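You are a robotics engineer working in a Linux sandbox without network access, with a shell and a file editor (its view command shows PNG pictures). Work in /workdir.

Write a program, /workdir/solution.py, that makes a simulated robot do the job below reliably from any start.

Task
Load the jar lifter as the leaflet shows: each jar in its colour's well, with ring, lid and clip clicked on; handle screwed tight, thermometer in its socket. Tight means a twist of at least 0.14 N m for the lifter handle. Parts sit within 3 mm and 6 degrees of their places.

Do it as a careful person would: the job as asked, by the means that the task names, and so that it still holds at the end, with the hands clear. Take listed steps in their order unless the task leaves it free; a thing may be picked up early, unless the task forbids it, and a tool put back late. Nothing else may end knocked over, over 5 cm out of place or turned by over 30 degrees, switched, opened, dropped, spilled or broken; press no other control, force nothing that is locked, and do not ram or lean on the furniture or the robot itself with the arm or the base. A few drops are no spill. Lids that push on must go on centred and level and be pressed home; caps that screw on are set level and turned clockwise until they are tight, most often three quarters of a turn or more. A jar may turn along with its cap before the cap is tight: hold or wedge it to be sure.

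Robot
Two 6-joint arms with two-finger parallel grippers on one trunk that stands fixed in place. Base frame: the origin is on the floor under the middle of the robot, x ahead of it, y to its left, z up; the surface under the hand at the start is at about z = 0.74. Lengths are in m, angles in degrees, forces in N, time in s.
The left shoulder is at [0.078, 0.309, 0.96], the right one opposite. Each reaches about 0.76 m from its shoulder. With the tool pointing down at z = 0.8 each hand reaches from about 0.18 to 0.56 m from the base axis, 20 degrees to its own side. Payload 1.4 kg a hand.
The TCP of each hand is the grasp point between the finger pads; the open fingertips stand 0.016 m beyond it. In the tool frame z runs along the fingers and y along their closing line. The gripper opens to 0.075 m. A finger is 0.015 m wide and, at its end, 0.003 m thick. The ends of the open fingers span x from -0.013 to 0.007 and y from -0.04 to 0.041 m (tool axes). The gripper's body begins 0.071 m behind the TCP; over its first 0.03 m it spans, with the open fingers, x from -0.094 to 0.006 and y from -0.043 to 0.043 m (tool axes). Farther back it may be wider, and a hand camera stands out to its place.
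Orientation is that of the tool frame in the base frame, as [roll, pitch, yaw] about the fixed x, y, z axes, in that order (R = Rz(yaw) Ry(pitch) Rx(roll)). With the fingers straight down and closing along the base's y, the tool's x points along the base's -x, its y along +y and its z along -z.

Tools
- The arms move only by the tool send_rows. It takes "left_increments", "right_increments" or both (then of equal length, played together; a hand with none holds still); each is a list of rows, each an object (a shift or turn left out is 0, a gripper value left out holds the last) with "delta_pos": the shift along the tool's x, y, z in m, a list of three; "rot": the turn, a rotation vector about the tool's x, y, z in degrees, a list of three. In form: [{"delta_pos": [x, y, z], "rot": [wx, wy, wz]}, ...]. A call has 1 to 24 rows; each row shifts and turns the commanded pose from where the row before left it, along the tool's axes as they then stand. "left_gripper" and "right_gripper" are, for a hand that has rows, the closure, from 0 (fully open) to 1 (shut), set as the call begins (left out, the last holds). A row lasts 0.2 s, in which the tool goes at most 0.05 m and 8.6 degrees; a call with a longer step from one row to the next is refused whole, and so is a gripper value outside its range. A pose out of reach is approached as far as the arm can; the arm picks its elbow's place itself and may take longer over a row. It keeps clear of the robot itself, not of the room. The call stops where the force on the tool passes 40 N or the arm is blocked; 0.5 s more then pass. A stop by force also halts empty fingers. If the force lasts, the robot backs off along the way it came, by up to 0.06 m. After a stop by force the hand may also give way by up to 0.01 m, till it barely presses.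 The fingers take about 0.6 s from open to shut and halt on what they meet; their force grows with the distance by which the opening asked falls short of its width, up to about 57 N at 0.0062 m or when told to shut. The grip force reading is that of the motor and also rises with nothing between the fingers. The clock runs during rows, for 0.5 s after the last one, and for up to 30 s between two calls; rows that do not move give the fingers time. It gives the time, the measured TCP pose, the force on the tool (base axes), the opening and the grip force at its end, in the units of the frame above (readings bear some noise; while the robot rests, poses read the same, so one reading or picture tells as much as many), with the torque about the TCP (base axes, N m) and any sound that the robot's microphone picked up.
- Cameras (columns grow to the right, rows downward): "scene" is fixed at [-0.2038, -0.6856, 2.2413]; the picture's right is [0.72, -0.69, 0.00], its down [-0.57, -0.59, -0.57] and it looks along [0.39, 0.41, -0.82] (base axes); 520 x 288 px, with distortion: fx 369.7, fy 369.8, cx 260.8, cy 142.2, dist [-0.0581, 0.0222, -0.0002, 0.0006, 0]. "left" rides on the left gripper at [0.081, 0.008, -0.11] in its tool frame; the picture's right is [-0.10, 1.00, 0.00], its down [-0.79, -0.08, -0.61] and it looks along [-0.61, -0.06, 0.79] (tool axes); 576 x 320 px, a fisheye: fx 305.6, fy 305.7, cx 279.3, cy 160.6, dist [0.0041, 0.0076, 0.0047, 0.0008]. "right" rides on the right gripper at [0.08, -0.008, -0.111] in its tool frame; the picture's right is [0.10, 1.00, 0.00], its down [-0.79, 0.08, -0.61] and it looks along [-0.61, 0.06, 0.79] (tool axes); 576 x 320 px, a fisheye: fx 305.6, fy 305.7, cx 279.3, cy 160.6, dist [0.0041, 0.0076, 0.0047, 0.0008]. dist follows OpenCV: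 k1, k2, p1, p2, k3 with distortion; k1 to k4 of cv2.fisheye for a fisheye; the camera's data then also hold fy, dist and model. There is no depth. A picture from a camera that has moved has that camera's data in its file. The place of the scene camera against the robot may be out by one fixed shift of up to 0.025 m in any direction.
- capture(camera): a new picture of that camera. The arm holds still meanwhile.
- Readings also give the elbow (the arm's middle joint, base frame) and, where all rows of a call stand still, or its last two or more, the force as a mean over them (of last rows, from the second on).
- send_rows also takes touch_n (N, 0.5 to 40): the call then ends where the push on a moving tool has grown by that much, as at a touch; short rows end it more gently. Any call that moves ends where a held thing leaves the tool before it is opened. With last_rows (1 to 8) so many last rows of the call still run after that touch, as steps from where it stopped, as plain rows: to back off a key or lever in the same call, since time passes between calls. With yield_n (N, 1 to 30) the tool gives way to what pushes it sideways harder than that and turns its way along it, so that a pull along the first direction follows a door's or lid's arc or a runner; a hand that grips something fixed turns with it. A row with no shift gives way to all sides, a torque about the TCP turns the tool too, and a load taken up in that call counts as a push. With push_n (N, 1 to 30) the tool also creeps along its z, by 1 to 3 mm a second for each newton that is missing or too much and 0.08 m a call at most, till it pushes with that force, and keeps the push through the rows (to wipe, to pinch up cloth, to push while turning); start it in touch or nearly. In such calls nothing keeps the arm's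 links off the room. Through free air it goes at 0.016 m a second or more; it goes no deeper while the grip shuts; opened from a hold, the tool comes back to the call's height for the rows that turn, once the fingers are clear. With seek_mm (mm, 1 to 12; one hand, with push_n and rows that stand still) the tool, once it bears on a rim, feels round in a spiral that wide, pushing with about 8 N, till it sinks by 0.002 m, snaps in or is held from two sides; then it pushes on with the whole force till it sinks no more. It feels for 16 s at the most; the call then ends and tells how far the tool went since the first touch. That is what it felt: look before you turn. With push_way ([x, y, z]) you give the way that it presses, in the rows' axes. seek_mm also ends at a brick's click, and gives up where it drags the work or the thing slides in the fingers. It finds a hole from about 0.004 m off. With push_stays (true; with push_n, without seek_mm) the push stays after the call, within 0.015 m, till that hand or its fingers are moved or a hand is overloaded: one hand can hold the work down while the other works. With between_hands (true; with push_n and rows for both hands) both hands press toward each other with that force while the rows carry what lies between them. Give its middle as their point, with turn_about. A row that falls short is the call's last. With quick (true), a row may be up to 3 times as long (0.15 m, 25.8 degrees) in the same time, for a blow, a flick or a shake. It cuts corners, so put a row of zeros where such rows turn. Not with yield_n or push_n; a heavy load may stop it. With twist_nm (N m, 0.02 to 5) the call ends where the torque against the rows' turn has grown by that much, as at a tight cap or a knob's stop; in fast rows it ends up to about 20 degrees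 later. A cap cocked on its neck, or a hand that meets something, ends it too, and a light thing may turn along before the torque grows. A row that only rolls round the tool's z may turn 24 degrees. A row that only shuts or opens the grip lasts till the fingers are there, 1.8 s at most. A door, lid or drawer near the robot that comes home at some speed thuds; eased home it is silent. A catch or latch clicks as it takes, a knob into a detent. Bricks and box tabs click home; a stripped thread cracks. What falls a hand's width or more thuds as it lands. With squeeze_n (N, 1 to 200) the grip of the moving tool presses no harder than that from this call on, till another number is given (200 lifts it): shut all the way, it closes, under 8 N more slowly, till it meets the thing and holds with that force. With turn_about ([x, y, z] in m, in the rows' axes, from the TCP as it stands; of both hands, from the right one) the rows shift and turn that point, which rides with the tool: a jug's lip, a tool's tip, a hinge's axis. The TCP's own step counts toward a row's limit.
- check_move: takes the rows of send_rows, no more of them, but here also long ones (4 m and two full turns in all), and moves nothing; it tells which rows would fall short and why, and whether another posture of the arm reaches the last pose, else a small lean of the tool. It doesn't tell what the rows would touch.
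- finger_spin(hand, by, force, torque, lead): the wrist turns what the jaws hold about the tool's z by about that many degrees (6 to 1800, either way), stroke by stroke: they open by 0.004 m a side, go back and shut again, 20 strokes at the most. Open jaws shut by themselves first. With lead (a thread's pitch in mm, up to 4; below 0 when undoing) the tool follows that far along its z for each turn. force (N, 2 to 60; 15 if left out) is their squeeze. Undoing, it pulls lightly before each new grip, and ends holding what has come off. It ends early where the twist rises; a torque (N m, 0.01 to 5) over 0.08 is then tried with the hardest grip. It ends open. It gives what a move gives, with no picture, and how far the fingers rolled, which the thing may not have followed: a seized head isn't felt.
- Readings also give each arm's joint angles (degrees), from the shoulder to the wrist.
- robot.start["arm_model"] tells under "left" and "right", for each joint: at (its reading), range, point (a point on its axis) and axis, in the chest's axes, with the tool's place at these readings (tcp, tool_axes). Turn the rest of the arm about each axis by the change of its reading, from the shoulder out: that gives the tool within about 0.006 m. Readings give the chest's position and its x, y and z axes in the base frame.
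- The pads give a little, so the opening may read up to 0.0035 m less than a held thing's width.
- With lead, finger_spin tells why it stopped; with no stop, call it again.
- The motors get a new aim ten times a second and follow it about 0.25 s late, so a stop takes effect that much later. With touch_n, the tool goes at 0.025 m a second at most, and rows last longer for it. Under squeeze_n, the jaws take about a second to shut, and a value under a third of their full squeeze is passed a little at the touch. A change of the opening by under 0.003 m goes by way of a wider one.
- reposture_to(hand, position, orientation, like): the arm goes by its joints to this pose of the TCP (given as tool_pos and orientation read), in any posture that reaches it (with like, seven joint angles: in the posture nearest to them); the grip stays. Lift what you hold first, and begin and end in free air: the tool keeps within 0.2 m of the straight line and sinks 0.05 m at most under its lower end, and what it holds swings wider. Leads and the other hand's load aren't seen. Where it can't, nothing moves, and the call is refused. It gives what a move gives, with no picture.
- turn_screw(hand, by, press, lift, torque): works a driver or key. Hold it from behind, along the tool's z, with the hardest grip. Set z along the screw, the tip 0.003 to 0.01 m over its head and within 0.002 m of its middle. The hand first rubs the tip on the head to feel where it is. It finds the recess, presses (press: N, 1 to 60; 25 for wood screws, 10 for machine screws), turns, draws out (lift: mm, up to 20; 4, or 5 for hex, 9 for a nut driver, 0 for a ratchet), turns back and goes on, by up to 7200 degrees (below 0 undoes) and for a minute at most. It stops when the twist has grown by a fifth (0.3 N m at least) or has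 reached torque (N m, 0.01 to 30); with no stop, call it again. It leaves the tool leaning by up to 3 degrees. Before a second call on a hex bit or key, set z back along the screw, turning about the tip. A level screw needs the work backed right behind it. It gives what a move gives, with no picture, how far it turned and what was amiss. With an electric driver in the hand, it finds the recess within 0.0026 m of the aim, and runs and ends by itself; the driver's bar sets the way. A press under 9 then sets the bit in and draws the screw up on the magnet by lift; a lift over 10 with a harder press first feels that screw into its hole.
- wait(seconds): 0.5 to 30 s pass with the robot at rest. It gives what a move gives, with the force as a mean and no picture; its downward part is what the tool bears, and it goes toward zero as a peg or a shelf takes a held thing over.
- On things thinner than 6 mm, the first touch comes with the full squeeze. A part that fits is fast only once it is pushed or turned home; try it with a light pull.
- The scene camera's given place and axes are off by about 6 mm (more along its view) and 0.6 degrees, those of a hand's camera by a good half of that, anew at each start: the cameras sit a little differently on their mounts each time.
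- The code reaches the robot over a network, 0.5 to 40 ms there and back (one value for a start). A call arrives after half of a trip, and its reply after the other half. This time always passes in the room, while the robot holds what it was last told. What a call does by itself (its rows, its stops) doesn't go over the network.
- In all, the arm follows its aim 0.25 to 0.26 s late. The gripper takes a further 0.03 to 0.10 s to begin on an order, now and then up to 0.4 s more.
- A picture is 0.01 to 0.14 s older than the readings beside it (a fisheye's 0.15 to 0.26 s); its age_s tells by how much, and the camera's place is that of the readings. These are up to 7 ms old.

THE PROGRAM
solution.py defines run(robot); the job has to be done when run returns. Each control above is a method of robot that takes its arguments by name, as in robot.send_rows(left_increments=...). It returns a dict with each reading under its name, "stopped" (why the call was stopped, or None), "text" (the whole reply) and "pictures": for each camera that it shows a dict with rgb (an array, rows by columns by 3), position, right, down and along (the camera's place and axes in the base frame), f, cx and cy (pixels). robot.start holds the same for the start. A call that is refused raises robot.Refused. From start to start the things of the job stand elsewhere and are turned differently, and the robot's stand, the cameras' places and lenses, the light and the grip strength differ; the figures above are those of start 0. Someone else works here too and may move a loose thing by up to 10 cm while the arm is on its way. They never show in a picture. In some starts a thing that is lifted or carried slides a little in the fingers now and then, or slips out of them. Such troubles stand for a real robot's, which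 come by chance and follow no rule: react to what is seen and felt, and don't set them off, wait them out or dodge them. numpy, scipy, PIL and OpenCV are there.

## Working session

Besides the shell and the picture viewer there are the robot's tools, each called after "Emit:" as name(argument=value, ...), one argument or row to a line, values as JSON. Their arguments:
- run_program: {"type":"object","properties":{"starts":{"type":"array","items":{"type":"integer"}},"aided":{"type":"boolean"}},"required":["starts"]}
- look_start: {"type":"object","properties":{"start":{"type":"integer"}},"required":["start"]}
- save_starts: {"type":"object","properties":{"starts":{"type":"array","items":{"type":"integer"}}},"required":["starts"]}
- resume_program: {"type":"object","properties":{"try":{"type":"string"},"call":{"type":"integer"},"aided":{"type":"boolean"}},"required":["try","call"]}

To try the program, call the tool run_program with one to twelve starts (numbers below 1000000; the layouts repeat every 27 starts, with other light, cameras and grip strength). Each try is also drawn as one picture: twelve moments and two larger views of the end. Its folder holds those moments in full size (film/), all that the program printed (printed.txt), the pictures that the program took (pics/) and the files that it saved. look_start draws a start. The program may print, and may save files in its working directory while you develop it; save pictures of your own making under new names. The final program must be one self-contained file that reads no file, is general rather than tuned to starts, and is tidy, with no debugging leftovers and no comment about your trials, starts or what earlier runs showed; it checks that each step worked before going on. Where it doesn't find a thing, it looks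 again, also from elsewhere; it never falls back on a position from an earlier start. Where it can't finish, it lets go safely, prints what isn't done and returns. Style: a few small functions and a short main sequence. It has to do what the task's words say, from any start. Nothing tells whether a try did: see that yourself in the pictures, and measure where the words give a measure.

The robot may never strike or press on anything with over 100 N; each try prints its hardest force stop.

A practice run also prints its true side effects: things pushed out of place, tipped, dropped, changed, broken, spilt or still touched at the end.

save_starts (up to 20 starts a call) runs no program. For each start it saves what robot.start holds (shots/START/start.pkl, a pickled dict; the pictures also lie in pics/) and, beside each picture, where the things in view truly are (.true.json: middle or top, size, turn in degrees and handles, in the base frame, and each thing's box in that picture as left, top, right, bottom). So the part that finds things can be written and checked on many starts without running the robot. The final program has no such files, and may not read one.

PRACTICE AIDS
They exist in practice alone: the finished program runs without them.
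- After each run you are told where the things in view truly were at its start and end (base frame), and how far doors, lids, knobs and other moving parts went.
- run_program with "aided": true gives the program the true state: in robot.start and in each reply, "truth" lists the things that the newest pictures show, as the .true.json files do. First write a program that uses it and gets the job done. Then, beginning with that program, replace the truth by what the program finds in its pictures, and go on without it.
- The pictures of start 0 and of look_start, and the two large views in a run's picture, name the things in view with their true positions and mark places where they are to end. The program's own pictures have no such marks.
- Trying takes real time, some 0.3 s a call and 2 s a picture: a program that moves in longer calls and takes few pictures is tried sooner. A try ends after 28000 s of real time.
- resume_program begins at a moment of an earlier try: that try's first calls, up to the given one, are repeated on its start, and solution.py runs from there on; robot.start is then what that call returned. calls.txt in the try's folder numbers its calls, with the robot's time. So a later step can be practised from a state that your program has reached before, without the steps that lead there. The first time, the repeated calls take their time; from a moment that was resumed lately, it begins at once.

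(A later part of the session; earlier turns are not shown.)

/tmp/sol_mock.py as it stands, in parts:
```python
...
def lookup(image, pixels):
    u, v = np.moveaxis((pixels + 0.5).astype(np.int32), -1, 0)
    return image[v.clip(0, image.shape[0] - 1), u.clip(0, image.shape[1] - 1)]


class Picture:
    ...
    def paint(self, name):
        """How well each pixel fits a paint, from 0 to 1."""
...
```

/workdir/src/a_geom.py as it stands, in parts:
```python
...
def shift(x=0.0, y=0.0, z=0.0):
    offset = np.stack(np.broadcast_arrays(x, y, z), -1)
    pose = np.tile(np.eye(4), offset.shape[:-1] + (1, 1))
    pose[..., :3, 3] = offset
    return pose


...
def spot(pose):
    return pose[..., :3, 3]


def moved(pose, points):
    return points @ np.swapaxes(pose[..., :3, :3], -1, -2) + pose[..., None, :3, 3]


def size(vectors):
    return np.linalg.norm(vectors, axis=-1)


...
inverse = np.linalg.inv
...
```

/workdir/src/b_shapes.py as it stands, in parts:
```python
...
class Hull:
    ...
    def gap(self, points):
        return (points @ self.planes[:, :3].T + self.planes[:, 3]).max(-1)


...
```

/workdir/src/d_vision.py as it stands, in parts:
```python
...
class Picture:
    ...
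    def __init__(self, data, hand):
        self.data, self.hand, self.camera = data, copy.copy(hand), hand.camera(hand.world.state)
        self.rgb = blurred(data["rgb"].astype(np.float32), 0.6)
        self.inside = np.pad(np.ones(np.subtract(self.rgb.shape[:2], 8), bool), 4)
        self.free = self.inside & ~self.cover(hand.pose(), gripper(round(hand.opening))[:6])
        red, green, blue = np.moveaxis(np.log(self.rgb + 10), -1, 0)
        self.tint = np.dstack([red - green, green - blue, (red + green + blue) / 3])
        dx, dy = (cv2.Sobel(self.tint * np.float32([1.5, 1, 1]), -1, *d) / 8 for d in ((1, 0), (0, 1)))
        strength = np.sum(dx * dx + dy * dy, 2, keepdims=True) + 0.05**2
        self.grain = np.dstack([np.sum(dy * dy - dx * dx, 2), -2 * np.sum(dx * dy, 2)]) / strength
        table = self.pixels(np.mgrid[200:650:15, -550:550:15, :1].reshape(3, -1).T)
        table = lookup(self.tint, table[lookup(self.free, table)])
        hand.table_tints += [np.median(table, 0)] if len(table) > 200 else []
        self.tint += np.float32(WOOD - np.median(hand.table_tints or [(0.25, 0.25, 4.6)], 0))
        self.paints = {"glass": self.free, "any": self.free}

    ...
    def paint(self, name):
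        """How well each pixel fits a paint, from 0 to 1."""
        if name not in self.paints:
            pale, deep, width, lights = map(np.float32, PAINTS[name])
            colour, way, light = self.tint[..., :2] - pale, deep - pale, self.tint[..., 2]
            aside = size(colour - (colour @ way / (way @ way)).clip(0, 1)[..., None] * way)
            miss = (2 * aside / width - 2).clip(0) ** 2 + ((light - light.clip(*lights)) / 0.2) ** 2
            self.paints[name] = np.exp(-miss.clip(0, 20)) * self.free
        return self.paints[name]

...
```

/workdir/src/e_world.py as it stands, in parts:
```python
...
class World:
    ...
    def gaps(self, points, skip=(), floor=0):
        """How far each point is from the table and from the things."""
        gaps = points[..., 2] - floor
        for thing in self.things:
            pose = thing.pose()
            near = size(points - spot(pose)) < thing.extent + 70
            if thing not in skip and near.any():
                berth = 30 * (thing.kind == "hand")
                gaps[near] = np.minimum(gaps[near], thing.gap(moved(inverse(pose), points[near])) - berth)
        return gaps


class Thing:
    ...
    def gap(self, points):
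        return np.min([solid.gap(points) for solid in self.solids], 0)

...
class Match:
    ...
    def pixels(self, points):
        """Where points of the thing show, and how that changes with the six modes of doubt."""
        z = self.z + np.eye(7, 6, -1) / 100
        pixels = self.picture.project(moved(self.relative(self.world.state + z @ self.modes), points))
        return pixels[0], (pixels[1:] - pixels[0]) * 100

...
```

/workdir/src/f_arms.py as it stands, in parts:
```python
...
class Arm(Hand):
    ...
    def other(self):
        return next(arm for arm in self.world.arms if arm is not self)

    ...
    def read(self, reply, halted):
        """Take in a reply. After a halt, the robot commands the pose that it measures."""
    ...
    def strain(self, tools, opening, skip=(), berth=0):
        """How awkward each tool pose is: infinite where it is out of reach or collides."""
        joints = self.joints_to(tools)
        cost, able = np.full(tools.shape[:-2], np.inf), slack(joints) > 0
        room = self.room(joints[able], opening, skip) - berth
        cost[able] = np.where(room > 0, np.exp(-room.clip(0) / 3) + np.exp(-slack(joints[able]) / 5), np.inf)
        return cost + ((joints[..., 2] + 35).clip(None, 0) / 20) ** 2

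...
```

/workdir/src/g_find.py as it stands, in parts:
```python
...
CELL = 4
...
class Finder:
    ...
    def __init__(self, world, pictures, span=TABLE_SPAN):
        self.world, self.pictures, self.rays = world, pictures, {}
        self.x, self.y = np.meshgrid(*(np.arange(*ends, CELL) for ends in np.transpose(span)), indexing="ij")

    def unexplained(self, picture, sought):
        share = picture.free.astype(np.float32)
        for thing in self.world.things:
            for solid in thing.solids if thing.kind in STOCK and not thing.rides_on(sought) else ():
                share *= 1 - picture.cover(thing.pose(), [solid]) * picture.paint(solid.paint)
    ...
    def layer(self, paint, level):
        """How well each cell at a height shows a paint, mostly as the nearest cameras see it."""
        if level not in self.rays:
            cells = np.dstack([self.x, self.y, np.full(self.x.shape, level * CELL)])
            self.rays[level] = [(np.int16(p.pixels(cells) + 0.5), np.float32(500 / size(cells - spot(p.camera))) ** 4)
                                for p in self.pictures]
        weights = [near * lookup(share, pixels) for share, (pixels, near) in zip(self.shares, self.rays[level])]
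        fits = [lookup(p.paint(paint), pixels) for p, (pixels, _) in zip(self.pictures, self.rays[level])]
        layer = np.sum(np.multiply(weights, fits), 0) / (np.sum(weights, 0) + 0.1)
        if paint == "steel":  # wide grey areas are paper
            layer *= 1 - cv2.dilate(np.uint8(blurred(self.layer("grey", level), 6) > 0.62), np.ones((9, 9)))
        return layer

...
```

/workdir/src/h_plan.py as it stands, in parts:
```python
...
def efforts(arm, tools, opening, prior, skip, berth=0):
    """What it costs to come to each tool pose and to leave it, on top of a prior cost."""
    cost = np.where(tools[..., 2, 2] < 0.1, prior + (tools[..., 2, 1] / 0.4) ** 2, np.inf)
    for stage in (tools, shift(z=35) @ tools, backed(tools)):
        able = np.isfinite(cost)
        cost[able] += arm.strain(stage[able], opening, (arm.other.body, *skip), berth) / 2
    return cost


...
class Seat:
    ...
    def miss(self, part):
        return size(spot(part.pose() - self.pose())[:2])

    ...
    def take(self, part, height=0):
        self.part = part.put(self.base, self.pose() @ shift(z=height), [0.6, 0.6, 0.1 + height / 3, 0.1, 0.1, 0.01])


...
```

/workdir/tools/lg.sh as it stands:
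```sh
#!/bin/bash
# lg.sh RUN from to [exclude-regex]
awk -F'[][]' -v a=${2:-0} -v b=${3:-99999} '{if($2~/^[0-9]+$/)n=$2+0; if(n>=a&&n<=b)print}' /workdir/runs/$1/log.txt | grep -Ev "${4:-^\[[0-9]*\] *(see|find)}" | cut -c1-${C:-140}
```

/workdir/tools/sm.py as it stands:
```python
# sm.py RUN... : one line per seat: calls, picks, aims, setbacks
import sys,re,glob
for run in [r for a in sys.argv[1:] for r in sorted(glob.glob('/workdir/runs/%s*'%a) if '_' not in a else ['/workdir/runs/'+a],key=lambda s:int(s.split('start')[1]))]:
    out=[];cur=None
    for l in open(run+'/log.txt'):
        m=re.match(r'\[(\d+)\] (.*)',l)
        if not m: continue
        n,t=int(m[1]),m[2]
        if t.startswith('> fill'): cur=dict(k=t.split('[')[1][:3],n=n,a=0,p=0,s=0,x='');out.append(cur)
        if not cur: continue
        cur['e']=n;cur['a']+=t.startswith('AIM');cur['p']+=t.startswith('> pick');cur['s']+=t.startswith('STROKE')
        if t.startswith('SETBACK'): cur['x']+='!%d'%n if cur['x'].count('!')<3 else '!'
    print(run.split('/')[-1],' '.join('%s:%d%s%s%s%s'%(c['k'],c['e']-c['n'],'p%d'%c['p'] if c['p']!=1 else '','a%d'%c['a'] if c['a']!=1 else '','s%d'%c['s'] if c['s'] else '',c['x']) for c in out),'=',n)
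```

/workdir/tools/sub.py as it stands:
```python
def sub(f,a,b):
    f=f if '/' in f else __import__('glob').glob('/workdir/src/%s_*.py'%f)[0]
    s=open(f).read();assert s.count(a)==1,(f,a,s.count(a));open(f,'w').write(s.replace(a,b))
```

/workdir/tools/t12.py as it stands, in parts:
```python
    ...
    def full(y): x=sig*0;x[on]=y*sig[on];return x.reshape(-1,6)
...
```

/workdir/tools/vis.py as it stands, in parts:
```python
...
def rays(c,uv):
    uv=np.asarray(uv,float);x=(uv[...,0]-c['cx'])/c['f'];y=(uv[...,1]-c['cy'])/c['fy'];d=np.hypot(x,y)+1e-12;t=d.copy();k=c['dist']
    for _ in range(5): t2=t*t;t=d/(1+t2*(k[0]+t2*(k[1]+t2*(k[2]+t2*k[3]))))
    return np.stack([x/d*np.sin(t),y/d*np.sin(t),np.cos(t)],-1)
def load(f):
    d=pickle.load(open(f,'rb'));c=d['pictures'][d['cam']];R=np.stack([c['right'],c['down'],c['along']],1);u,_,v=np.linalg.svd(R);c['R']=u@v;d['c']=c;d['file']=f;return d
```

```bash
cd /workdir; cp -r src bak/src_024; cat > /tmp/e.py <<'E'
exec(open('/workdir/tools/sub.py').read())
sub('a','''    return np.linalg.norm(vectors, axis=-1)''','''    return np.sqrt(np.einsum("...i,...i", vectors, vectors))''')
sub('a','''    offset = np.stack(np.broadcast_arrays(x, y, z), -1)
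    pose = np.tile(np.eye(4), offset.shape[:-1] + (1, 1))
    pose[..., :3, 3] = offset
    return pose''','''    pose = np.zeros((*np.broadcast(x, y, z).shape, 4, 4)) + np.eye(4)
    pose[..., 0, 3], pose[..., 1, 3], pose[..., 2, 3] = x, y, z
    return pose''')
sub('b','''        return (points @ self.planes[:, :3].T + self.planes[:, 3]).max(-1)''','''        return np.max([points @ plane[:3] + plane[3] for plane in self.planes], 0)''')
sub('e','''        gaps = points[..., 2] - floor
        for thing in self.things:
            pose = thing.pose()
            near = size(points - spot(pose)) < thing.extent + 70
            if thing not in skip and near.any():
                berth = 30 * (thing.kind == "hand")
                gaps[near] = np.minimum(gaps[near], thing.gap(moved(inverse(pose), points[near])) - berth)
        return gaps''','''        flat = points.reshape(-1, 3)
        gaps, squares = flat[:, 2] - floor, size(flat) ** 2
        for thing in set(self.things) - set(skip) if len(flat) else ():
            pose, berth = thing.pose(), 30 * (thing.kind == "hand")
            near, = np.nonzero(squares - flat @ (2 * spot(pose)) < (thing.extent + 70) ** 2 - size(spot(pose)) ** 2)
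            if len(near):
                gaps[near] = np.minimum(gaps[near], thing.gap(moved(inverse(pose), flat[near])) - berth)
        return gaps.reshape(points.shape[:-1])''')
sub('h','''        able = np.isfinite(cost)
        cost[able] += arm.strain(stage[able], opening, (arm.other.body, *skip), berth) / 2''','''        able = np.isfinite(cost)
        if able.any():
            cost[able] += arm.strain(stage[able], opening, (arm.other.body, *skip), berth) / 2''')
# memory
sub('d','''        self.paints = {"glass": self.free, "any": self.free}''','''        self.paints = dict.fromkeys(["glass", "any"], self.free * np.uint8(255))''')
sub('d','''            self.paints[name] = np.exp(-miss.clip(0, 20)) * self.free
        return self.paints[name]''','''            self.paints[name] = np.uint8(255 * np.exp(-miss.clip(0, 20)) * self.free)
        return self.paints[name] / np.float32(255)''')
sub('g','''        self.x, self.y = np.meshgrid(*(np.arange(*ends, CELL) for ends in np.transpose(span)), indexing="ij")
''','''        self.x, self.y = np.meshgrid(*(np.arange(*ends, CELL) for ends in np.transpose(span)), indexing="ij")
        self.nearness = [np.float32(500 / size(self.cells(25) - spot(p.camera))) ** 4 for p in pictures]

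    def cells(self, height):
        return np.dstack([self.x, self.y, np.full(self.x.shape, height)])
''')
sub('g','''            cells = np.dstack([self.x, self.y, np.full(self.x.shape, level * CELL)])
            self.rays[level] = [(np.int16(p.pixels(cells) + 0.5), np.float32(500 / size(cells - spot(p.camera))) ** 4)
                                for p in self.pictures]
        weights = [near * lookup(share, pixels) for share, (pixels, near) in zip(self.shares, self.rays[level])]
        fits = [lookup(p.paint(paint), pixels) for p, (pixels, _) in zip(self.pictures, self.rays[level])]
        layer = np.sum(np.multiply(weights, fits), 0) / (np.sum(weights, 0) + 0.1)''','''            self.rays[level] = [lookup(np.arange(p.free.size, dtype=np.int32).reshape(p.free.shape),
                                       p.pixels(self.cells(level * CELL))) for p in self.pictures]
        weights = [near * share.take(rays) for near, share, rays in zip(self.nearness, self.shares, self.rays[level])]
        fits = (weight * p.paint(paint).take(rays) for weight, p, rays in zip(weights, self.pictures, self.rays[level]))
        layer = sum(fits, np.float32(0 * self.x)) / (sum(weights) + 0.1)''')
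E
python3 /tmp/e.py; python3 tools/mem.py 024_start18
```

```text
start                  now   11 anon    3 peak   11  cpu 0.0
import                 now   95 anon   46 peak   95  cpu 0.4
world                  now  100 anon   47 peak  116  cpu 0.1
9 pictures             now  171 anon  118 peak  172  cpu 0.2
lifter True            now  178 anon  122 peak  181  cpu 0.5
     err[ 4.8  0.5 -0.0] at[455 116  21] t0/0.0 y-90
ring True              now  210 anon  155 peak  216  cpu 0.6
     err[ 4.4  0.2 -0.0] at[ 420 -127   22] t0/0.0 y-94
ring True              now  206 anon  150 peak  219  cpu 0.3
     err[ 2.9 -0.6 -0.0] at[ 415 -212   22] t0/0.0 y-94
ring True              now  205 anon  150 peak  219  cpu 0.2
     err[3.7 0.4 0.0] at[425 -41  22] t0/0.0 y-94
board True             now  221 anon  165 peak  230  cpu 0.7
     err[ 3.7  2.2 -0.0] at[ 420 -127   12] t0/0.0 y-94
block True             now  204 anon  148 peak  232  cpu 0.4
     [ 671 -104    0]
gooseberry jar True    now  225 anon  169 peak  232  cpu 0.5
     err[1.5 3.2 0.5] at[484 275  41] t0/0.0 y-90
apricot jar True       now  228 anon  173 peak  232  cpu 0.5
     err[-3.3  2.7  0.5] at[314 383  41] t0/0.0 y30
plum jar True          now  228 anon  173 peak  232  cpu 0.5
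     err[-4.1  3.6  0.5] at[616 191  41] t0/0.0 y-26
lid True               now  240 anon  185 peak  240  cpu 0.4
     err[0.1 1.7 0.5] at[ 521 -294    7] t0/0.0 y77
lid True               now  242 anon  187 peak  242  cpu 0.3
     err[-1.1  1.9  0.5] at[ 529 -164    7] t0/0.0 y117
lid True               now  242 anon  187 peak  242  cpu 0.3
     err[0.5 2.5 0.5] at[ 734 -248    7] t0/0.0 y94
handle True            now  258 anon  202 peak  277  cpu 1.2
     err[-1.1  2.0 -0.5] at[684  -2  12] t86/86.3 y51
clip True              now  258 anon  203 peak  277  cpu 0.5
     err[-1.8  1.8 -0.0] at[557 389  19] t0/0.0 y99
clip True              now  259 anon  203 peak  277  cpu 0.5
     err[-1.8  1.5 -0.0] at[618 296  19] t0/0.0 y-56
clip True              now  259 anon  203 peak  277  cpu 0.5
     err[-1.4  0.8 -0.0] at[442 360  19] t0/0.0 y153
thermometer True       now  278 anon  222 peak  278  cpu 0.8
     err[ 0.9 -0.9  0.0] at[ 401 -375   12] t82/83.6 y30
del                    now  278 anon  222 peak  278  cpu 0.0
leans_at               now  278 anon  222 peak  278  cpu 0.5
best_grasp             now  278 anon  222 peak  278  cpu 0.0
best_grasp carry       now  278 anon  222 peak  278  cpu 0.2
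grasp lid              now  278 anon  222 peak  278  cpu 0.2
grasp clip             now  278 anon  222 peak  278  cpu 0.1
grasp plum jar         now  278 anon  222 peak  278  cpu 0.1
grasp ring             now  278 anon  222 peak  278  cpu 0.5
grasp thermometer      now  278 anon  222 peak  278  cpu 0.3
shove lid              now  278 anon  222 peak  278  cpu 4.9
shove lifter           now  278 anon  222 peak  278  cpu 5.4
places                 now  278 anon  222 peak  278  cpu 0.0
```

```bash
cd /workdir; C=150 tools/lg.sh 024_start15 66 520 | head -90
```

```text
[68] > fill [handle/lift]
[68] > pick lid2 <R w53 lean45 c3.1>
[72] SETBACK pick the lid is not where it was
[72] SETBACK the lid is not where it was
[72] > recover 
[79] > survey 
[107] > pick lid2 <R w53 lean45 c2.3>
[129] AT [-0.1 -2.6 -2.4 -0.0 0.1 -0.7] q [10 79 -54 -74 2 0] cant0 droop [-1.2 -1.0 -3.1 -0.1 0.3 -0.1]
[132] > put_down R
[137] > release R [464 -348 0] .. R
[143] < release T
[144] > pick handle <R w14 lean105 c1.3> 0
[166] AT [0.7 -1.5 -3.0 0.2 -0.4 0.3] q [28 62 -30 -57 2 0] cant0 droop [1.1 -1.5 3.4 -0.1 -0.3 0.1]
[169] > put_down R 
[174] > release R [279 -222 7] .. R
[180] < release T
[181] > pick handle <R w32 lean49 c1.1> 2
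[189] AT [-0.7 0.4 -0.5 -0.1 0.0 0.1] q [-38 43 29 -49 27 -42] cant0 droop [1.0 -0.2 0.9 0.2 -0.2 0.0]
[192] > insert R [handle/lift]
[198] > observe L [446.3 99.7 35.2] (lifter handle)
[206] < observe T
[227] AIM [0.0 0.0] [1.4 0.2 12.3 2.0 -1.4 -104.9] calls 13
[243] AIM [-0.4 0.4] [0.1 1.2 14.6 0.9 0.8 -108.6] calls 7
[264] AIM [0.1 -0.8] [1.1 -0.3 14.1 -0.3 2.0 -110.8] calls 12
[284] AIM [0.6 0.8] [1.3 1.4 13.6 1.3 -0.5 -106.1] calls 9
[301] AIM [-1.1 -0.2] [-1.0 -0.1 12.2 0.5 0.1 -106.7] calls 8
[318] AIM [1.0 -0.7] [2.0 -0.2 13.7 -0.1 0.7 -110.3] calls 8
[337] AIM [-0.3 1.3] [0.5 1.6 13.3 1.4 -0.6 -105.8] calls 10
[358] AIM [-0.7 -1.3] [-1.3 0.1 13.7 1.0 -0.7 -105.4] calls 12
[377] AIM [1.5 0.5] [2.2 1.3 14.2 1.8 -0.7 -104.9] calls 10
[391] AIM [-1.5 0.6] [-1.0 1.6 13.5 0.6 0.8 -106.6] calls 5
[409] AIM [0.7 -1.6] [0.6 0.1 12.3 0.8 0.7 -106.0] calls 9
[430] AIM [0.5 1.7] [0.3 1.6 12.9 2.3 -0.3 -102.2] calls 12
[433] SETBACK insert the handle won't go into its seat
[433] > recover 
[440] > survey 
[466] > insert R [handle/lift]
[471] > observe L [446.2 99.5 35.2] (lifter handle)
[480] < observe T
[495] AIM [0.0 0.0] [0.7 0.3 13.3 0.5 0.3 -100.8] calls 7
[516] AIM [-0.4 0.4] [-0.0 2.2 14.1 1.8 0.1 -98.4] calls 12
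[520] > clear_away 
[520] cap
[520] cpu 244.38
```

```bash
cd /workdir; C=150 tools/lg.sh 024_start15 68 72 xxxx; echo; C=150 tools/lg.sh 024_start15 192 302 'see . (ring|lid|clip|board|block|.* jar|therm)'; cat tools/raw.py
```

```text
[68] find lifter T 0.83 err[-8.9 -1.0 -0.0] at[460 100 21] t0/0.0 y-90
[68] find ring1 T 0.86 err[-11.1 -1.2 0.0] at[435 -155 22] t0/0.0 y-90
[68] find ring2 T 0.86 err[-11.5 -1.5 0.0] at[435 -241 22] t0/0.0 y-90
[68] find ring0 T 0.86 err[-10.2 -1.3 0.0] at[435 -69 22] t0/0.0 y-90
[68] find board T 0.69 err[-10.6 -3.3 -0.0] at[435 -155 12] t0/0.0 y-90
[68] find block T 0.73 [612 -98 0]
[68] find gooseberry jar T 0.70 err[-12.6 1.0 0.5] at[421 421 41] t0/0.0 y89
[68] find apricot jar T 0.62 err[-15.2 -0.9 0.5] at[508 553 41] t0/0.0 y-100
[68] find plum jar T 0.74 err[-13.4 -1.3 0.5] at[501 289 41] t0/0.0 y142
[68] find lid0 T 0.78 err[-13.5 -0.0 0.5] at[602 -238 7] t0/0.0 y-92
[68] find lid1 T 0.75 err[-13.4 -2.6 0.5] at[286 -128 7] t0/0.0 y-71
[68] find lid2 T 0.75 err[-14.7 -0.2 0.5] at[727 -124 7] t0/0.0 y67
[68] find handle T 0.63 err[-13.5 -1.9 -0.1] at[551 -41 12] t86/86.7 y119
[68] find clip1 T 0.78 err[-12.8 -2.3 -0.0] at[556 377 19] t0/0.0 y80
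[68] find clip2 T 0.72 err[-14.1 -1.9 -0.0] at[605 191 19] t0/0.0 y105
[68] find clip0 T 0.68 err[-12.4 -0.8 -0.0] at[302 262 19] t0/0.0 y110
[68] find thermometer T 0.67 err[-13.9 2.4 -5.0] at[651 7 12] t82/74.6 y-138
[68] > fill [handle/lift]
[68] > pick lid2 <R w53 lean45 c3.1>
[72]  see R lid2 F m0.15 c0.00 s0.92 z1.4 [0.0 0.0 0.0 0.0 0.0] err[-23.3 52.6 0.5] at[736 -177 7] t0/0.0 y68
[72]  see R block T m0.75 c0.57 s0.52 z2.6 [1.4 -0.2 -0.0 -0.0 -0.0] err[-11.5 -0.3 -0.0] at[625 -100 19] t0/0.0 y-90
[72]  see R thermometer T m0.54 c0.70 s0.47 z1.0 [0.9 -0.4 -0.4 -0.2 -0.2] err[-13.1 2.0 -5.6] at[651 7 12] t82/74.9 y-138
[72] find lid2 T 0.70 err[-10.8 3.7 0.5] at[736 -177 7] t0/0.0 y68
[72] SETBACK pick the lid is not where it was
[72] SETBACK the lid is not where it was
[72] > recover 

[192]  see R handle T m0.81 c0.84 s0.59 z1.0 [-0.7 -0.5 0.2 0.6 0.4] err[-12.7 -1.4 0.7] at[299 -292 53] t86/85.3 y7
[192] > insert R [handle/lift]
[197]  see R handle T m0.52 c0.45 s0.55 z1.5 [-2.0 -3.8 -0.1 -1.3 0.7] err[-12.5 -2.0 -1.3] at[459 93 132] t1/2.4 y-177
[198] > observe L [446.3 99.7 35.2] (lifter handle)
[203]  see L lifter T m0.81 c0.71 s0.80 z0.9 [-0.0 0.1 0.0 -0.0 -0.0] err[-13.7 -0.2 0.0] at[460 100 21] t0/0.0 y-90
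[203]  see L handle T m0.57 c0.59 s1.00 z1.4 [-0.8 1.1 -0.8 0.3 -0.1] err[-13.8 0.0 2.5] at[457 99 112] t1/0.3 y-176
[206]  see L lifter T m0.87 c0.73 s0.67 z0.9 [0.1 0.0 0.0 0.0 0.0] err[-13.6 -0.2 0.0] at[460 100 21] t0/0.0 y-90
[206]  see L handle T m0.62 c0.11 s0.40 z0.9 [0.2 0.5 0.1 0.5 -0.2] err[-12.8 -0.1 2.6] at[456 99 112] t1/0.3 y-176
[206] < observe T
[207]  see R handle T m0.53 c0.45 s0.55 z0.3 [-0.0 -0.0 0.0 0.0 0.0] err[-13.9 -0.7 -1.2] at[456 99 111] t1/0.4 y-176
[208]  see L lifter T m0.87 c0.72 s0.66 z0.4 [0.0 0.0 -0.0 -0.0 0.0] err[-13.6 -0.2 0.0] at[460 100 21] t0/0.0 y-90
[208]  see L handle T m0.65 c0.04 s0.42 z3.0 [1.0 0.9 1.1 0.2 -0.2] err[-13.2 -0.1 -0.1] at[456 99 111] t1/0.4 y-176
[213]  see R handle T m0.50 c0.45 s0.55 z0.4 [-0.0 -0.0 0.0 0.0 0.0] err[-13.1 -0.5 -0.2] at[459 100 111] t2/1.8 y-173
[214]  see L lifter T m0.86 c0.77 s0.66 z0.3 [0.0 0.0 -0.0 0.0 0.0] err[-13.6 -0.2 0.0] at[460 100 21] t0/0.0 y-90
[214]  see L handle T m0.68 c0.07 s0.45 z1.8 [-0.0 1.0 0.6 0.2 -0.0] err[-13.2 0.3 0.4] at[459 100 111] t2/1.8 y-173
[219]  see R handle T m0.52 c0.41 s0.55 z0.3 [-0.0 -0.0 0.0 0.0 0.0] err[-13.0 -0.0 0.8] at[458 99 107] t1/1.1 y-175
[220]  see L lifter T m0.88 c0.76 s0.66 z0.2 [0.0 0.0 -0.0 -0.0 0.0] err[-13.6 -0.2 0.0] at[460 100 21] t0/0.0 y-90
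[220]  see L handle T m0.69 c0.11 s0.46 z0.6 [-0.3 0.2 -0.0 0.0 0.0] err[-13.3 0.1 0.8] at[458 99 107] t1/1.1 y-175
[222]  see R handle T m0.56 c0.46 s0.55 z0.2 [-0.0 -0.0 -0.0 0.0 0.0] err[-12.7 -0.5 1.0] at[457 98 108] t1/0.8 y-175
[223]  see L lifter T m0.87 c0.75 s0.67 z0.5 [0.0 0.0 -0.0 -0.0 0.0] err[-13.6 -0.2 0.0] at[460 100 21] t0/0.0 y-90
[223]  see L handle T m0.69 c0.12 s0.44 z1.2 [-0.2 0.6 0.1 0.1 -0.0] err[-12.9 -0.0 1.1] at[457 98 108] t1/0.9 y-175
[227] AIM [0.0 0.0] [1.4 0.2 12.3 2.0 -1.4 -104.9] calls 13
[229]  see L lifter T m0.87 c0.78 s0.66 z0.2 [0.0 0.0 -0.0 -0.0 0.0] err[-13.5 -0.2 0.0] at[460 100 21] t0/0.0 y-90
[229]  see L handle T m0.68 c0.12 s0.47 z1.5 [0.2 -0.6 0.1 -0.0 0.0] err[-13.3 0.4 0.6] at[459 98 108] t2/1.9 y-173
[231]  see R handle T m0.50 c0.40 s0.55 z0.2 [-0.0 -0.0 -0.0 0.0 0.0] err[-13.1 -1.0 0.6] at[458 97 109] t2/1.7 y-173
[232]  see L lifter T m0.87 c0.77 s0.68 z0.2 [-0.0 0.0 -0.0 -0.0 -0.0] err[-13.6 -0.2 0.0] at[460 100 21] t0/0.0 y-90
[232]  see L handle T m0.64 c0.13 s0.43 z1.3 [0.1 0.7 0.3 0.1 -0.1] err[-13.1 -0.5 0.9] at[458 97 109] t2/1.8 y-173
[234]  see R handle T m0.54 c0.54 s0.55 z0.1 [-0.0 -0.0 0.0 0.0 0.0] err[-12.7 -1.3 0.8] at[459 100 111] t2/1.5 y-174
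[235]  see L lifter T m0.86 c0.77 s0.67 z0.3 [0.0 0.0 -0.0 -0.0 0.0] err[-13.5 -0.2 0.0] at[460 100 21] t0/0.0 y-90
[235]  see L handle T m0.64 c0.05 s0.43 z1.9 [0.1 0.9 0.4 0.1 -0.1] err[-12.7 -0.6 1.1] at[459 100 111] t2/1.6 y-174
[238]  see R handle T m0.49 c0.56 s0.55 z0.2 [-0.0 -0.0 0.0 0.0 0.0] err[-12.8 0.4 0.3] at[459 99 111] t2/1.5 y-174
[239]  see L lifter T m0.86 c0.75 s0.66 z0.3 [0.0 0.0 0.0 0.0 0.0] err[-13.5 -0.2 0.0] at[460 100 21] t0/0.0 y-90
[239]  see L handle T m0.67 c0.08 s0.44 z0.8 [-0.4 0.3 0.1 0.0 0.0] err[-13.1 0.7 0.3] at[459 99 111] t2/1.5 y-174
[243] AIM [-0.4 0.4] [0.1 1.2 14.6 0.9 0.8 -108.6] calls 7
[245]  see L lifter T m0.85 c0.75 s0.66 z0.8 [0.0 0.0 -0.0 0.0 0.0] err[-13.5 -0.2 0.0] at[460 100 21] t0/0.0 y-90
[245]  see L handle T m0.67 c0.04 s0.44 z1.2 [0.1 0.5 0.3 0.1 -0.1] err[-13.2 0.2 0.7] at[459 98 108] t1/0.8 y-177
[247]  see R handle T m0.52 c0.45 s0.55 z0.3 [-0.0 -0.0 0.0 -0.0 -0.0] err[-12.8 0.8 1.5] at[458 95 109] t1/0.8 y-177
[248]  see L lifter T m0.85 c0.76 s0.68 z0.7 [0.0 0.0 -0.0 -0.0 0.0] err[-13.5 -0.2 0.0] at[460 100 21] t0/0.0 y-90
[248]  see L handle T m0.65 c0.10 s0.41 z1.0 [-0.3 0.4 0.0 0.0 0.0] err[-13.1 1.1 1.5] at[458 95 109] t1/0.8 y-177
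[253]  see R handle T m0.53 c0.45 s0.55 z0.3 [-0.0 -0.0 0.0 0.0 0.0] err[-13.2 -0.9 0.4] at[463 98 111] t1/1.3 y-179
[254]  see L lifter T m0.83 c0.73 s0.68 z0.8 [0.0 0.0 -0.0 0.0 -0.0] err[-13.5 -0.2 0.0] at[460 100 21] t0/0.0 y-90
[254]  see L handle T m0.69 c0.16 s0.41 z1.9 [-0.0 1.1 0.5 0.1 -0.1] err[-13.3 -0.1 1.0] at[463 98 111] t1/1.4 y-179
[259]  see R handle T m0.50 c0.32 s0.55 z0.3 [-0.0 -0.0 0.0 0.0 0.0] err[-12.8 0.0 0.1] at[463 97 111] t2/1.7 y-179
[260]  see L lifter T m0.86 c0.74 s0.67 z0.6 [0.0 0.0 -0.0 0.0 -0.0] err[-13.5 -0.2 0.0] at[460 100 21] t0/0.0 y-90
[260]  see L handle T m0.70 c0.16 s0.41 z0.3 [-0.2 -0.0 -0.1 -0.0 0.0] err[-13.0 -0.0 -0.0] at[463 97 111] t2/1.7 y-179
[264] AIM [0.1 -0.8] [1.1 -0.3 14.1 -0.3 2.0 -110.8] calls 12
[266]  see L lifter T m0.86 c0.75 s0.66 z0.8 [0.0 0.0 -0.0 0.0 -0.0] err[-13.5 -0.2 0.0] at[460 100 21] t0/0.0 y-90
[266]  see L handle T m0.66 c0.10 s0.44 z0.8 [0.3 -0.1 0.3 0.0 -0.0] err[-14.0 0.9 0.6] at[463 96 108] t2/1.9 y-179
[268]  see R handle T m0.53 c0.35 s0.55 z0.2 [-0.0 -0.0 0.0 -0.0 0.0] err[-13.6 0.6 1.3] at[462 94 108] t2/2.1 y-179
[269]  see L lifter T m0.86 c0.75 s0.68 z0.6 [0.0 0.0 -0.0 0.0 0.0] err[-13.5 -0.2 0.0] at[460 100 21] t0/0.0 y-90
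[269]  see L handle T m0.64 c0.10 s0.41 z1.0 [0.0 0.5 0.3 0.1 -0.0] err[-13.6 0.9 1.5] at[462 94 108] t2/2.1 y-179
[274]  see R handle T m0.55 c0.49 s0.55 z0.1 [-0.0 -0.0 0.0 0.0 0.0] err[-13.7 0.7 0.8] at[462 97 108] t1/0.8 y-176
[275]  see L lifter T m0.85 c0.75 s0.67 z0.5 [0.0 0.0 -0.0 -0.0 -0.0] err[-13.5 -0.2 0.0] at[460 100 21] t0/0.0 y-90
[275]  see L handle T m0.67 c0.08 s0.45 z0.3 [-0.1 0.2 0.0 0.0 -0.0] err[-13.8 0.9 0.9] at[462 97 108] t1/0.8 y-176
[277]  see R handle T m0.52 c0.49 s0.55 z0.1 [-0.0 -0.0 0.0 -0.0 0.0] err[-14.1 1.2 1.9] at[462 97 108] t1/0.9 y-176
[278]  see L lifter T m0.87 c0.76 s0.67 z0.5 [0.0 0.0 -0.0 -0.0 -0.0] err[-13.5 -0.3 0.0] at[460 100 21] t0/0.0 y-90
[278]  see L handle T m0.69 c0.12 s0.45 z0.8 [-0.2 -0.3 -0.3 -0.0 0.0] err[-14.2 0.9 1.6] at[462 97 108] t1/0.9 y-176
[282]  see R handle T m0.58 c0.60 s0.55 z0.1 [-0.0 -0.0 0.0 -0.0 -0.0] err[-14.6 1.3 0.6] at[461 99 109] t2/1.3 y-174
[283]  see L lifter T m0.87 c0.76 s0.66 z0.3 [0.0 0.0 -0.0 -0.0 0.0] err[-13.5 -0.3 0.0] at[460 100 21] t0/0.0 y-90
[283]  see L handle T m0.65 c0.16 s0.47 z1.3 [0.6 -0.5 0.1 -0.0 -0.0] err[-14.1 0.9 0.8] at[461 99 109] t2/1.4 y-174
[284] AIM [0.6 0.8] [1.3 1.4 13.6 1.3 -0.5 -106.1] calls 9
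[286]  see L lifter T m0.86 c0.76 s0.66 z0.3 [0.0 0.0 -0.0 0.0 0.0] err[-13.5 -0.2 0.0] at[460 100 21] t0/0.0 y-90
[286]  see L handle T m0.65 c0.11 s0.46 z1.7 [0.0 0.7 0.3 0.1 -0.1] err[-13.0 0.6 1.1] at[460 99 108] t1/1.0 y-175
[288]  see R handle T m0.53 c0.52 s0.55 z0.1 [-0.0 -0.0 -0.0 0.0 0.0] err[-12.7 0.3 1.2] at[458 97 110] t1/0.4 y-174
[289]  see L lifter T m0.87 c0.76 s0.68 z0.2 [0.0 0.0 -0.0 -0.0 0.0] err[-13.5 -0.2 0.0] at[460 100 21] t0/0.0 y-90
[289]  see L handle T m0.66 c0.10 s0.45 z1.4 [-0.3 0.5 -0.1 0.0 -0.0] err[-14.0 0.8 1.1] at[459 97 110] t1/0.4 y-174
[292]  see R handle T m0.54 c0.45 s0.55 z0.1 [-0.0 -0.0 -0.0 0.0 0.0] err[-12.8 -0.2 0.9] at[460 99 111] t1/0.8 y-174
[293]  see L lifter T m0.87 c0.77 s0.67 z0.3 [0.0 0.0 -0.0 -0.0 0.0] err[-13.5 -0.3 0.0] at[460 100 21] t0/0.0 y-90
[293]  see L handle T m0.64 c0.05 s0.45 z1.6 [-0.6 0.8 0.1 0.1 0.0] err[-13.3 0.5 0.9] at[460 99 111] t1/0.8 y-174
[298]  see R handle T m0.56 c0.43 s0.59 z0.2 [-0.0 -0.0 -0.0 -0.0 0.0] err[-13.2 -0.3 0.4] at[459 99 109] t1/0.5 y-175
[299]  see L lifter T m0.86 c0.75 s0.66 z0.3 [0.0 0.0 0.0 0.0 0.0] err[-13.5 -0.3 0.0] at[460 100 21] t0/0.0 y-90
[299]  see L handle T m0.67 c0.08 s0.45 z1.0 [-0.2 0.5 0.1 0.1 -0.0] err[-13.4 0.1 0.5] at[459 99 109] t1/0.5 y-175
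[301] AIM [-1.1 -0.2] [-1.0 -0.1 12.2 0.5 0.1 -106.7] calls 8
import pickle,sys
for n,kw,r in pickle.load(open('/workdir/runs/%s/log.pkl'%sys.argv[1],'rb')):
    if int(sys.argv[2])<=n<=int(sys.argv[3]):
        s='left' if 'left_increments' in kw else 'right';j=r[s+'_joint angles'];g=kw.get(s+'_gripper')
        print(n,s[0],len(kw[s+'_increments']),'' if g is None else 'g%.0f'%(75-75*g),[round(1000*x) for x in r[s+'_tool_pos'][:2]]+[round(1000*r[s+'_tool_pos'][2]-740)],'op%.1f'%(1000*r[s+'_opening']),'ff%.0f'%r[s+'_finger_force'],'F',[round(x) for x in r.get(s+'_mean force',r[s+'_force'])],'T',[round(100*x) for x in r[s+'_torque']],j[:2]+j[3:],r.get('heard',''))
```

```bash
cd /workdir; grep -l seek_mm exp/*.py bak/*/* runs/*/solution.py 2>/dev/null | head; cat tools/aims.py tools/h1.py; python3 tools/sm.py 023 024; python3 tools/raw.py 024_start15 209 268
```

```text
exec(open('/workdir/tools/core.py').read())
def series(run,side):
    L=pickle.load(open('/workdir/runs/%s/log.pkl'%run,'rb'));h=Hand(World(),side);cmd=None;out=[];prev=None
    S={n:pickle.load(gzip.open('/workdir/runs/%s/snap%04d.pkl'%(run,n)))['arms'][side=='right']['aim'] for n in snaps(run)[:1]};n0=min(S);cmd=frames(side,S[n0])[6]
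    for n,kw,r in L:
        h.read(r)
        if n>n0 and side+'_increments' in kw:
            a0=joints_for(side,cmd)
            for row in kw[side+'_increments']: cmd=cmd@nudged(np.eye(4),np.r_[np.array(row['delta_pos'])*1000,row['rot']])
            out.append((n,len(kw[side+'_increments']),prev,a0,joints_for(side,cmd),h.joints))
            if h.halted: cmd=frames(side,h.joints)[6]
        prev=h.joints
    return out
if __name__=='__main__':
    np.set_printoptions(precision=2,suppress=True)
    for run,side in (('019_start25','left'),('019_start8','right'),('019_start8','left'),('018_start24','right'),('019_start6','right')):
        D=[d for d in series(run,side) if d[1]==3];Q0,A0,A,Q=(np.array([d[i] for d in D]) for i in (2,3,4,5));print(run,side,len(D))
        if len(D)<10: continue
        for j in range(6):
            u=A[:,j]-Q0[:,j];v=Q[:,j]-Q0[:,j];s='  j%d'%(j+1)
            off=np.median(A[:,j]-Q[:,j]);u=u-off
            for lo,hi in ((-3,-1.1),(-1.1,-.8),(-.8,-.55),(-.55,-.3),(-.3,.3),(.3,.55),(.55,.8),(.8,1.1),(1.1,3)):
                k=(u>lo)&(u<=hi);s+=' | %5.2f>%5.2f±%.2f'%(u[k].mean(),v[k].mean(),v[k].std() if hi-lo<1 else (v-u)[k].std()) if k.sum()>2 else ' |'+' '*17
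            if len(D)>100: print(s)
exec(open('/workdir/tools/core.py').read())
def track(run):
    L=pickle.load(open('/workdir/runs/%s/log.pkl'%run,'rb'));n=int(run.split('start')[1]);out={s:[] for s in SHOULDER}
    P=lambda r,s:pose_from(r[s+'_tool_pos'],Rotation.from_euler('xyz',r[s+'_orientation'],degrees=True).as_matrix())
    f='/workdir/shots/%d/start.pkl'%n;S=pickle.load(open(f,'rb'));cmd={s:P(S,s) for s in SHOULDER};q={s:joints_for(s,cmd[s]) for s in SHOULDER}
    for n,kw,r in L:
        for s in SHOULDER:
            rows=kw.get(s+'_increments');q1=joints_for(s,P(r,s))
            if rows:
                a0=joints_for(s,cmd[s])
                for w in rows: cmd[s]=cmd[s]@nudged(np.eye(4),np.r_[np.array(w['delta_pos'])*1000,w['rot']])
                out[s].append((n,len(rows),a0,joints_for(s,cmd[s]),q[s],q1,kw))
                if r['stopped'] or 'out of reach' in r['text']: cmd[s]=P(r,s)
            q[s]=q1
    return out
if __name__=='__main__':
    np.set_printoptions(precision=2)
    for n,k,a0,a1,q0,q1,kw in track(sys.argv[1])[sys.argv[2]]:
        if int(sys.argv[3])<=n<=int(sys.argv[4]): print(n,'%2d'%k,' | '.join('%5.2f %5.2f %5.2f'%(a1[j]-q0[j],q1[j]-q0[j],a1[j]-q1[j]) for j in range(6)))
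023_start1 han:509p2s29!500 goo:44 apr:48 plu:50 rin:209p2!784!886!894!!!!!!!! = 944
023_start7 han:660p2a2s33!168!512 goo:65!748!756 plu:39 apr:30 rin:37 rin:31 rin:37 lid:38 lid:43 lid:51 cli:44 cli:43 cli:48 the:147p2a3 = 1381
023_start11 han:600p2a4s31!548 goo:121p2a3 plu:136p2a2!836 apr:95a4 rin:44 rin:33 rin:33 lid:51a2 lid:49 lid:58 cli:56 cli:71p2 cli:86p2 the:718p3a2!1517!1620!1722! = 2221
023_start23 han:333a0!100!137!173!!!!!! = 403
024_start0 han:0p0a0 = 68
024_start1 han:0p0a0 = 67
024_start2  = 65
024_start3 han:0p0a0 = 74
024_start5 han:455p2a0!65!507 = 520
024_start9  = 70
024_start10 han:0p0a0 = 68
024_start15 han:452p4a14!72!72!433 = 520
024_start17 han:457p2s1!135!135!355!!! = 520
024_start18 han:451p3a2s16!469 = 520
024_start20 han:401p3s13!485 = 520
024_start21 han:0p0a0 = 65
209 r 3  [448, 103, 185] op30.9 ff55 F [0, 0, -1] T [-5, -1, -4] [39.9, 33.7, 87.2, 9.8, 62.8, -24.5] 
210 r 3  [448, 103, 183] op30.9 ff55 F [1, 0, 0] T [-4, -1, -2] [39.9, 33.9, 87.2, 9.7, 62.8, -24.9] 
211 r 3  [449, 102, 183] op30.9 ff55 F [0, 0, -1] T [2, 1, -1] [39.9, 33.9, 87.2, 9.7, 63.3, -23.8] 
212 r 3  [449, 102, 183] op30.9 ff55 F [-1, 0, -1] T [1, -1, 0] [39.9, 33.9, 87.2, 9.6, 63.2, -23.9] 
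215 r 3  [449, 102, 182] op30.9 ff55 F [1, 1, 0] T [-6, -1, 2] [39.8, 33.9, 87.5, 9.3, 63.2, -23.7] 
216 r 3  [449, 101, 180] op30.9 ff55 F [0, 0, 0] T [-2, -1, 1] [39.9, 33.9, 87.7, 9.2, 64.1, -22.7] 
217 r 3  [450, 100, 181] op30.9 ff55 F [2, 2, -1] T [0, 1, -1] [39.9, 33.8, 87.8, 9.0, 64.1, -22.7] 
218 r 3  [450, 101, 180] op30.9 ff55 F [2, 1, -1] T [4, -1, 3] [39.9, 33.8, 88.1, 8.6, 64.1, -22.0] 
221 r 6  [450, 99, 182] op30.9 ff55 F [-1, 0, -2] T [2, -4, -2] [39.7, 33.7, 87.6, 9.6, 64.0, -22.4] 
224 r 3  [449, 100, 182] op30.9 ff55 F [1, 1, -1] T [-2, 0, -1] [39.7, 33.7, 87.6, 9.5, 62.9, -24.2] 
225 r 3  [449, 101, 182] op30.9 ff56 F [1, 1, -1] T [-4, 6, 1] [39.8, 33.8, 87.6, 9.4, 62.9, -24.7] 
226 r 3  [448, 101, 182] op30.9 ff55 F [2, 1, -1] T [0, 1, 3] [39.8, 33.7, 87.6, 9.4, 62.9, -24.7] 
227 r 3  [450, 101, 182] op30.9 ff55 F [0, 1, -1] T [0, -2, 2] [39.9, 33.8, 87.7, 9.4, 63.6, -24.2] 
228 r 8  [450, 100, 180] op30.9 ff55 F [-1, -1, 1] T [-8, 9, -1] [39.8, 34.0, 87.7, 9.3, 63.6, -24.2] 
230 r 5  [449, 98, 182] op30.9 ff55 F [0, 0, -2] T [1, 0, -1] [39.7, 33.6, 87.5, 10.3, 63.5, -24.4] 
233 r 3  [450, 100, 184] op30.9 ff55 F [0, 0, -1] T [-3, 0, -2] [39.6, 33.7, 87.5, 9.2, 63.4, -22.7] 
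236 r 3  [450, 100, 184] op30.9 ff55 F [1, 1, -1] T [-3, 2, 5] [39.6, 33.7, 87.5, 9.3, 63.4, -22.3] 
237 r 3  [450, 100, 183] op30.9 ff55 F [-2, -1, -1] T [0, 2, 3] [39.6, 33.7, 87.5, 9.2, 63.4, -22.9] 
240 r 3  [450, 100, 184] op30.9 ff55 F [-1, 0, -1] T [0, -3, 2] [39.6, 33.7, 87.5, 9.3, 63.4, -22.6] 
241 r 3  [452, 101, 185] op30.9 ff54 F [1, 1, -1] T [0, 2, -1] [39.6, 33.7, 87.5, 8.9, 63.4, -22.6] 
242 r 3  [453, 99, 184] op30.9 ff55 F [0, 0, -1] T [3, 0, 2] [39.6, 33.7, 87.5, 8.9, 64.7, -20.6] 
243 r 3  [452, 99, 184] op30.9 ff55 F [0, 0, -1] T [1, -3, 0] [39.6, 33.7, 87.5, 8.9, 64.7, -20.1] 
244 r 8  [452, 98, 179] op30.9 ff55 F [-2, -1, 1] T [2, 6, -2] [39.5, 34.1, 87.5, 9.1, 64.6, -20.1] 
246 r 5  [452, 97, 182] op30.9 ff55 F [-1, 0, -2] T [1, 0, 4] [39.4, 33.9, 86.8, 10.5, 64.5, -20.2] 
249 r 3  [455, 99, 185] op30.9 ff56 F [0, 0, -1] T [-3, -1, -3] [39.4, 34.0, 86.8, 9.4, 64.6, -20.2] 
250 r 3  [456, 98, 184] op30.9 ff55 F [0, 0, -1] T [-1, 0, 3] [39.4, 34.0, 86.8, 9.3, 65.3, -18.5] 
251 r 3  [456, 98, 184] op30.9 ff56 F [-1, -1, -1] T [4, -1, -2] [39.4, 34.0, 86.9, 9.2, 65.3, -18.5] 
252 r 3  [456, 98, 184] op30.9 ff54 F [-1, 0, 0] T [-1, -2, -2] [39.4, 34.1, 86.9, 9.2, 65.3, -18.5] 
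255 r 3  [456, 98, 184] op30.9 ff55 F [0, 0, -1] T [1, 1, -4] [39.2, 34.0, 86.9, 9.2, 65.2, -18.0] 
256 r 3  [456, 98, 183] op30.9 ff55 F [-1, 0, -1] T [-1, 0, 0] [39.3, 34.1, 86.9, 9.0, 65.2, -18.0] 
257 r 3  [456, 97, 184] op30.9 ff55 F [0, 1, -1] T [0, 2, -1] [39.2, 34.0, 86.9, 9.1, 65.3, -18.1] 
258 r 3  [456, 97, 183] op30.9 ff56 F [0, 0, 0] T [0, -1, -1] [39.2, 34.1, 87.0, 9.1, 65.3, -18.1] 
261 r 3  [456, 97, 183] op30.9 ff55 F [0, 0, -1] T [-3, 2, -1] [39.2, 34.1, 87.0, 9.1, 65.3, -17.5] 
262 r 3  [456, 97, 183] op30.9 ff54 F [-1, 0, -1] T [-2, 0, -2] [39.2, 34.1, 86.9, 9.1, 65.3, -17.9] 
263 r 3  [457, 97, 183] op30.9 ff55 F [1, 0, -1] T [-5, 1, 0] [39.1, 34.1, 86.9, 9.1, 65.3, -17.9] 
264 r 3  [457, 97, 183] op30.9 ff55 F [0, 0, -1] T [0, 0, 3] [39.1, 34.1, 87.0, 9.1, 65.2, -17.8] 
265 r 8  [457, 97, 179] op30.9 ff56 F [-2, -2, 2] T [-12, 11, -1] [39.1, 34.5, 87.0, 9.0, 65.2, -17.8] 
267 r 5  [457, 95, 181] op30.9 ff55 F [-1, 0, -2] T [4, -1, 1] [38.9, 34.3, 86.6, 9.9, 65.0, -17.9] 
```

```bash
cd /workdir; cat exp/common.py; echo ----; cat exp/p5.py | head -40; echo; head -5 runs/024_start15/calls.txt; sed -n 205,212p runs/024_start15/calls.txt; cat tools/sub.py; python3 - <<'E'
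import pickle,gzip
d=pickle.load(gzip.open('runs/024_start15/snap0229.pkl'));print([t for t in d['truth'] if 'lifter' in t['name']])
E
```

```text
----
def main(robot):
    w=start(robot);a=w.arms[1]
    a.travel(a.frames_at(np.array([0,60,-30,-72,10,90.]))[6],15)
    for j3 in (-38,-44,-48,-52,-56,-62,-52):
        j2=60-(j3+30)*.5;q=np.array([0,j2,j3,-42-j2-j3,10,90.])
        a.send(np.linspace(a.aim,q,9)[1:]);J=[a.joints];a.picture()
        for _ in range(6): a.read(robot.wait(seconds=.5));J.append(a.joints)
        a.picture();J=np.array(J);say('J',j3,(J-q)[:,2],spot(frames('right',J)[6]-frames('right',q)[6])[:,2])
    a.travel(a.home)

1 3.2 s send_rows
2 8.6 s send_rows
3 11.7 s send_rows
4 17.0 s send_rows
5 20.6 s send_rows
205 549.1 s send_rows
206 549.3 s capture
207 550.2 s capture
208 550.8 s capture
209 552.6 s send_rows
210 553.9 s send_rows
211 555.3 s send_rows
212 556.5 s send_rows
def sub(f,a,b):
    f=f if '/' in f else __import__('glob').glob('/workdir/src/%s_*.py'%f)[0]
    s=open(f).read();assert s.count(a)==1,(f,a,s.count(a));open(f,'w').write(s.replace(a,b))
[{'name': 'jar lifter', 'centre': [0.46, 0.1, 0.761], 'size': [0.2, 0.2, 0.042], 'yaw': -90.0, 'tilt': 0, 'foot_top_z': [0.74, 0.782]}, {'name': 'lifter handle', 'centre': [0.459, 0.098, 0.848], 'size': [0.032, 0.032, 0.146], 'yaw': -173.0, 'tilt': 2, 'foot_top_z': [0.775, 0.922]}]
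```

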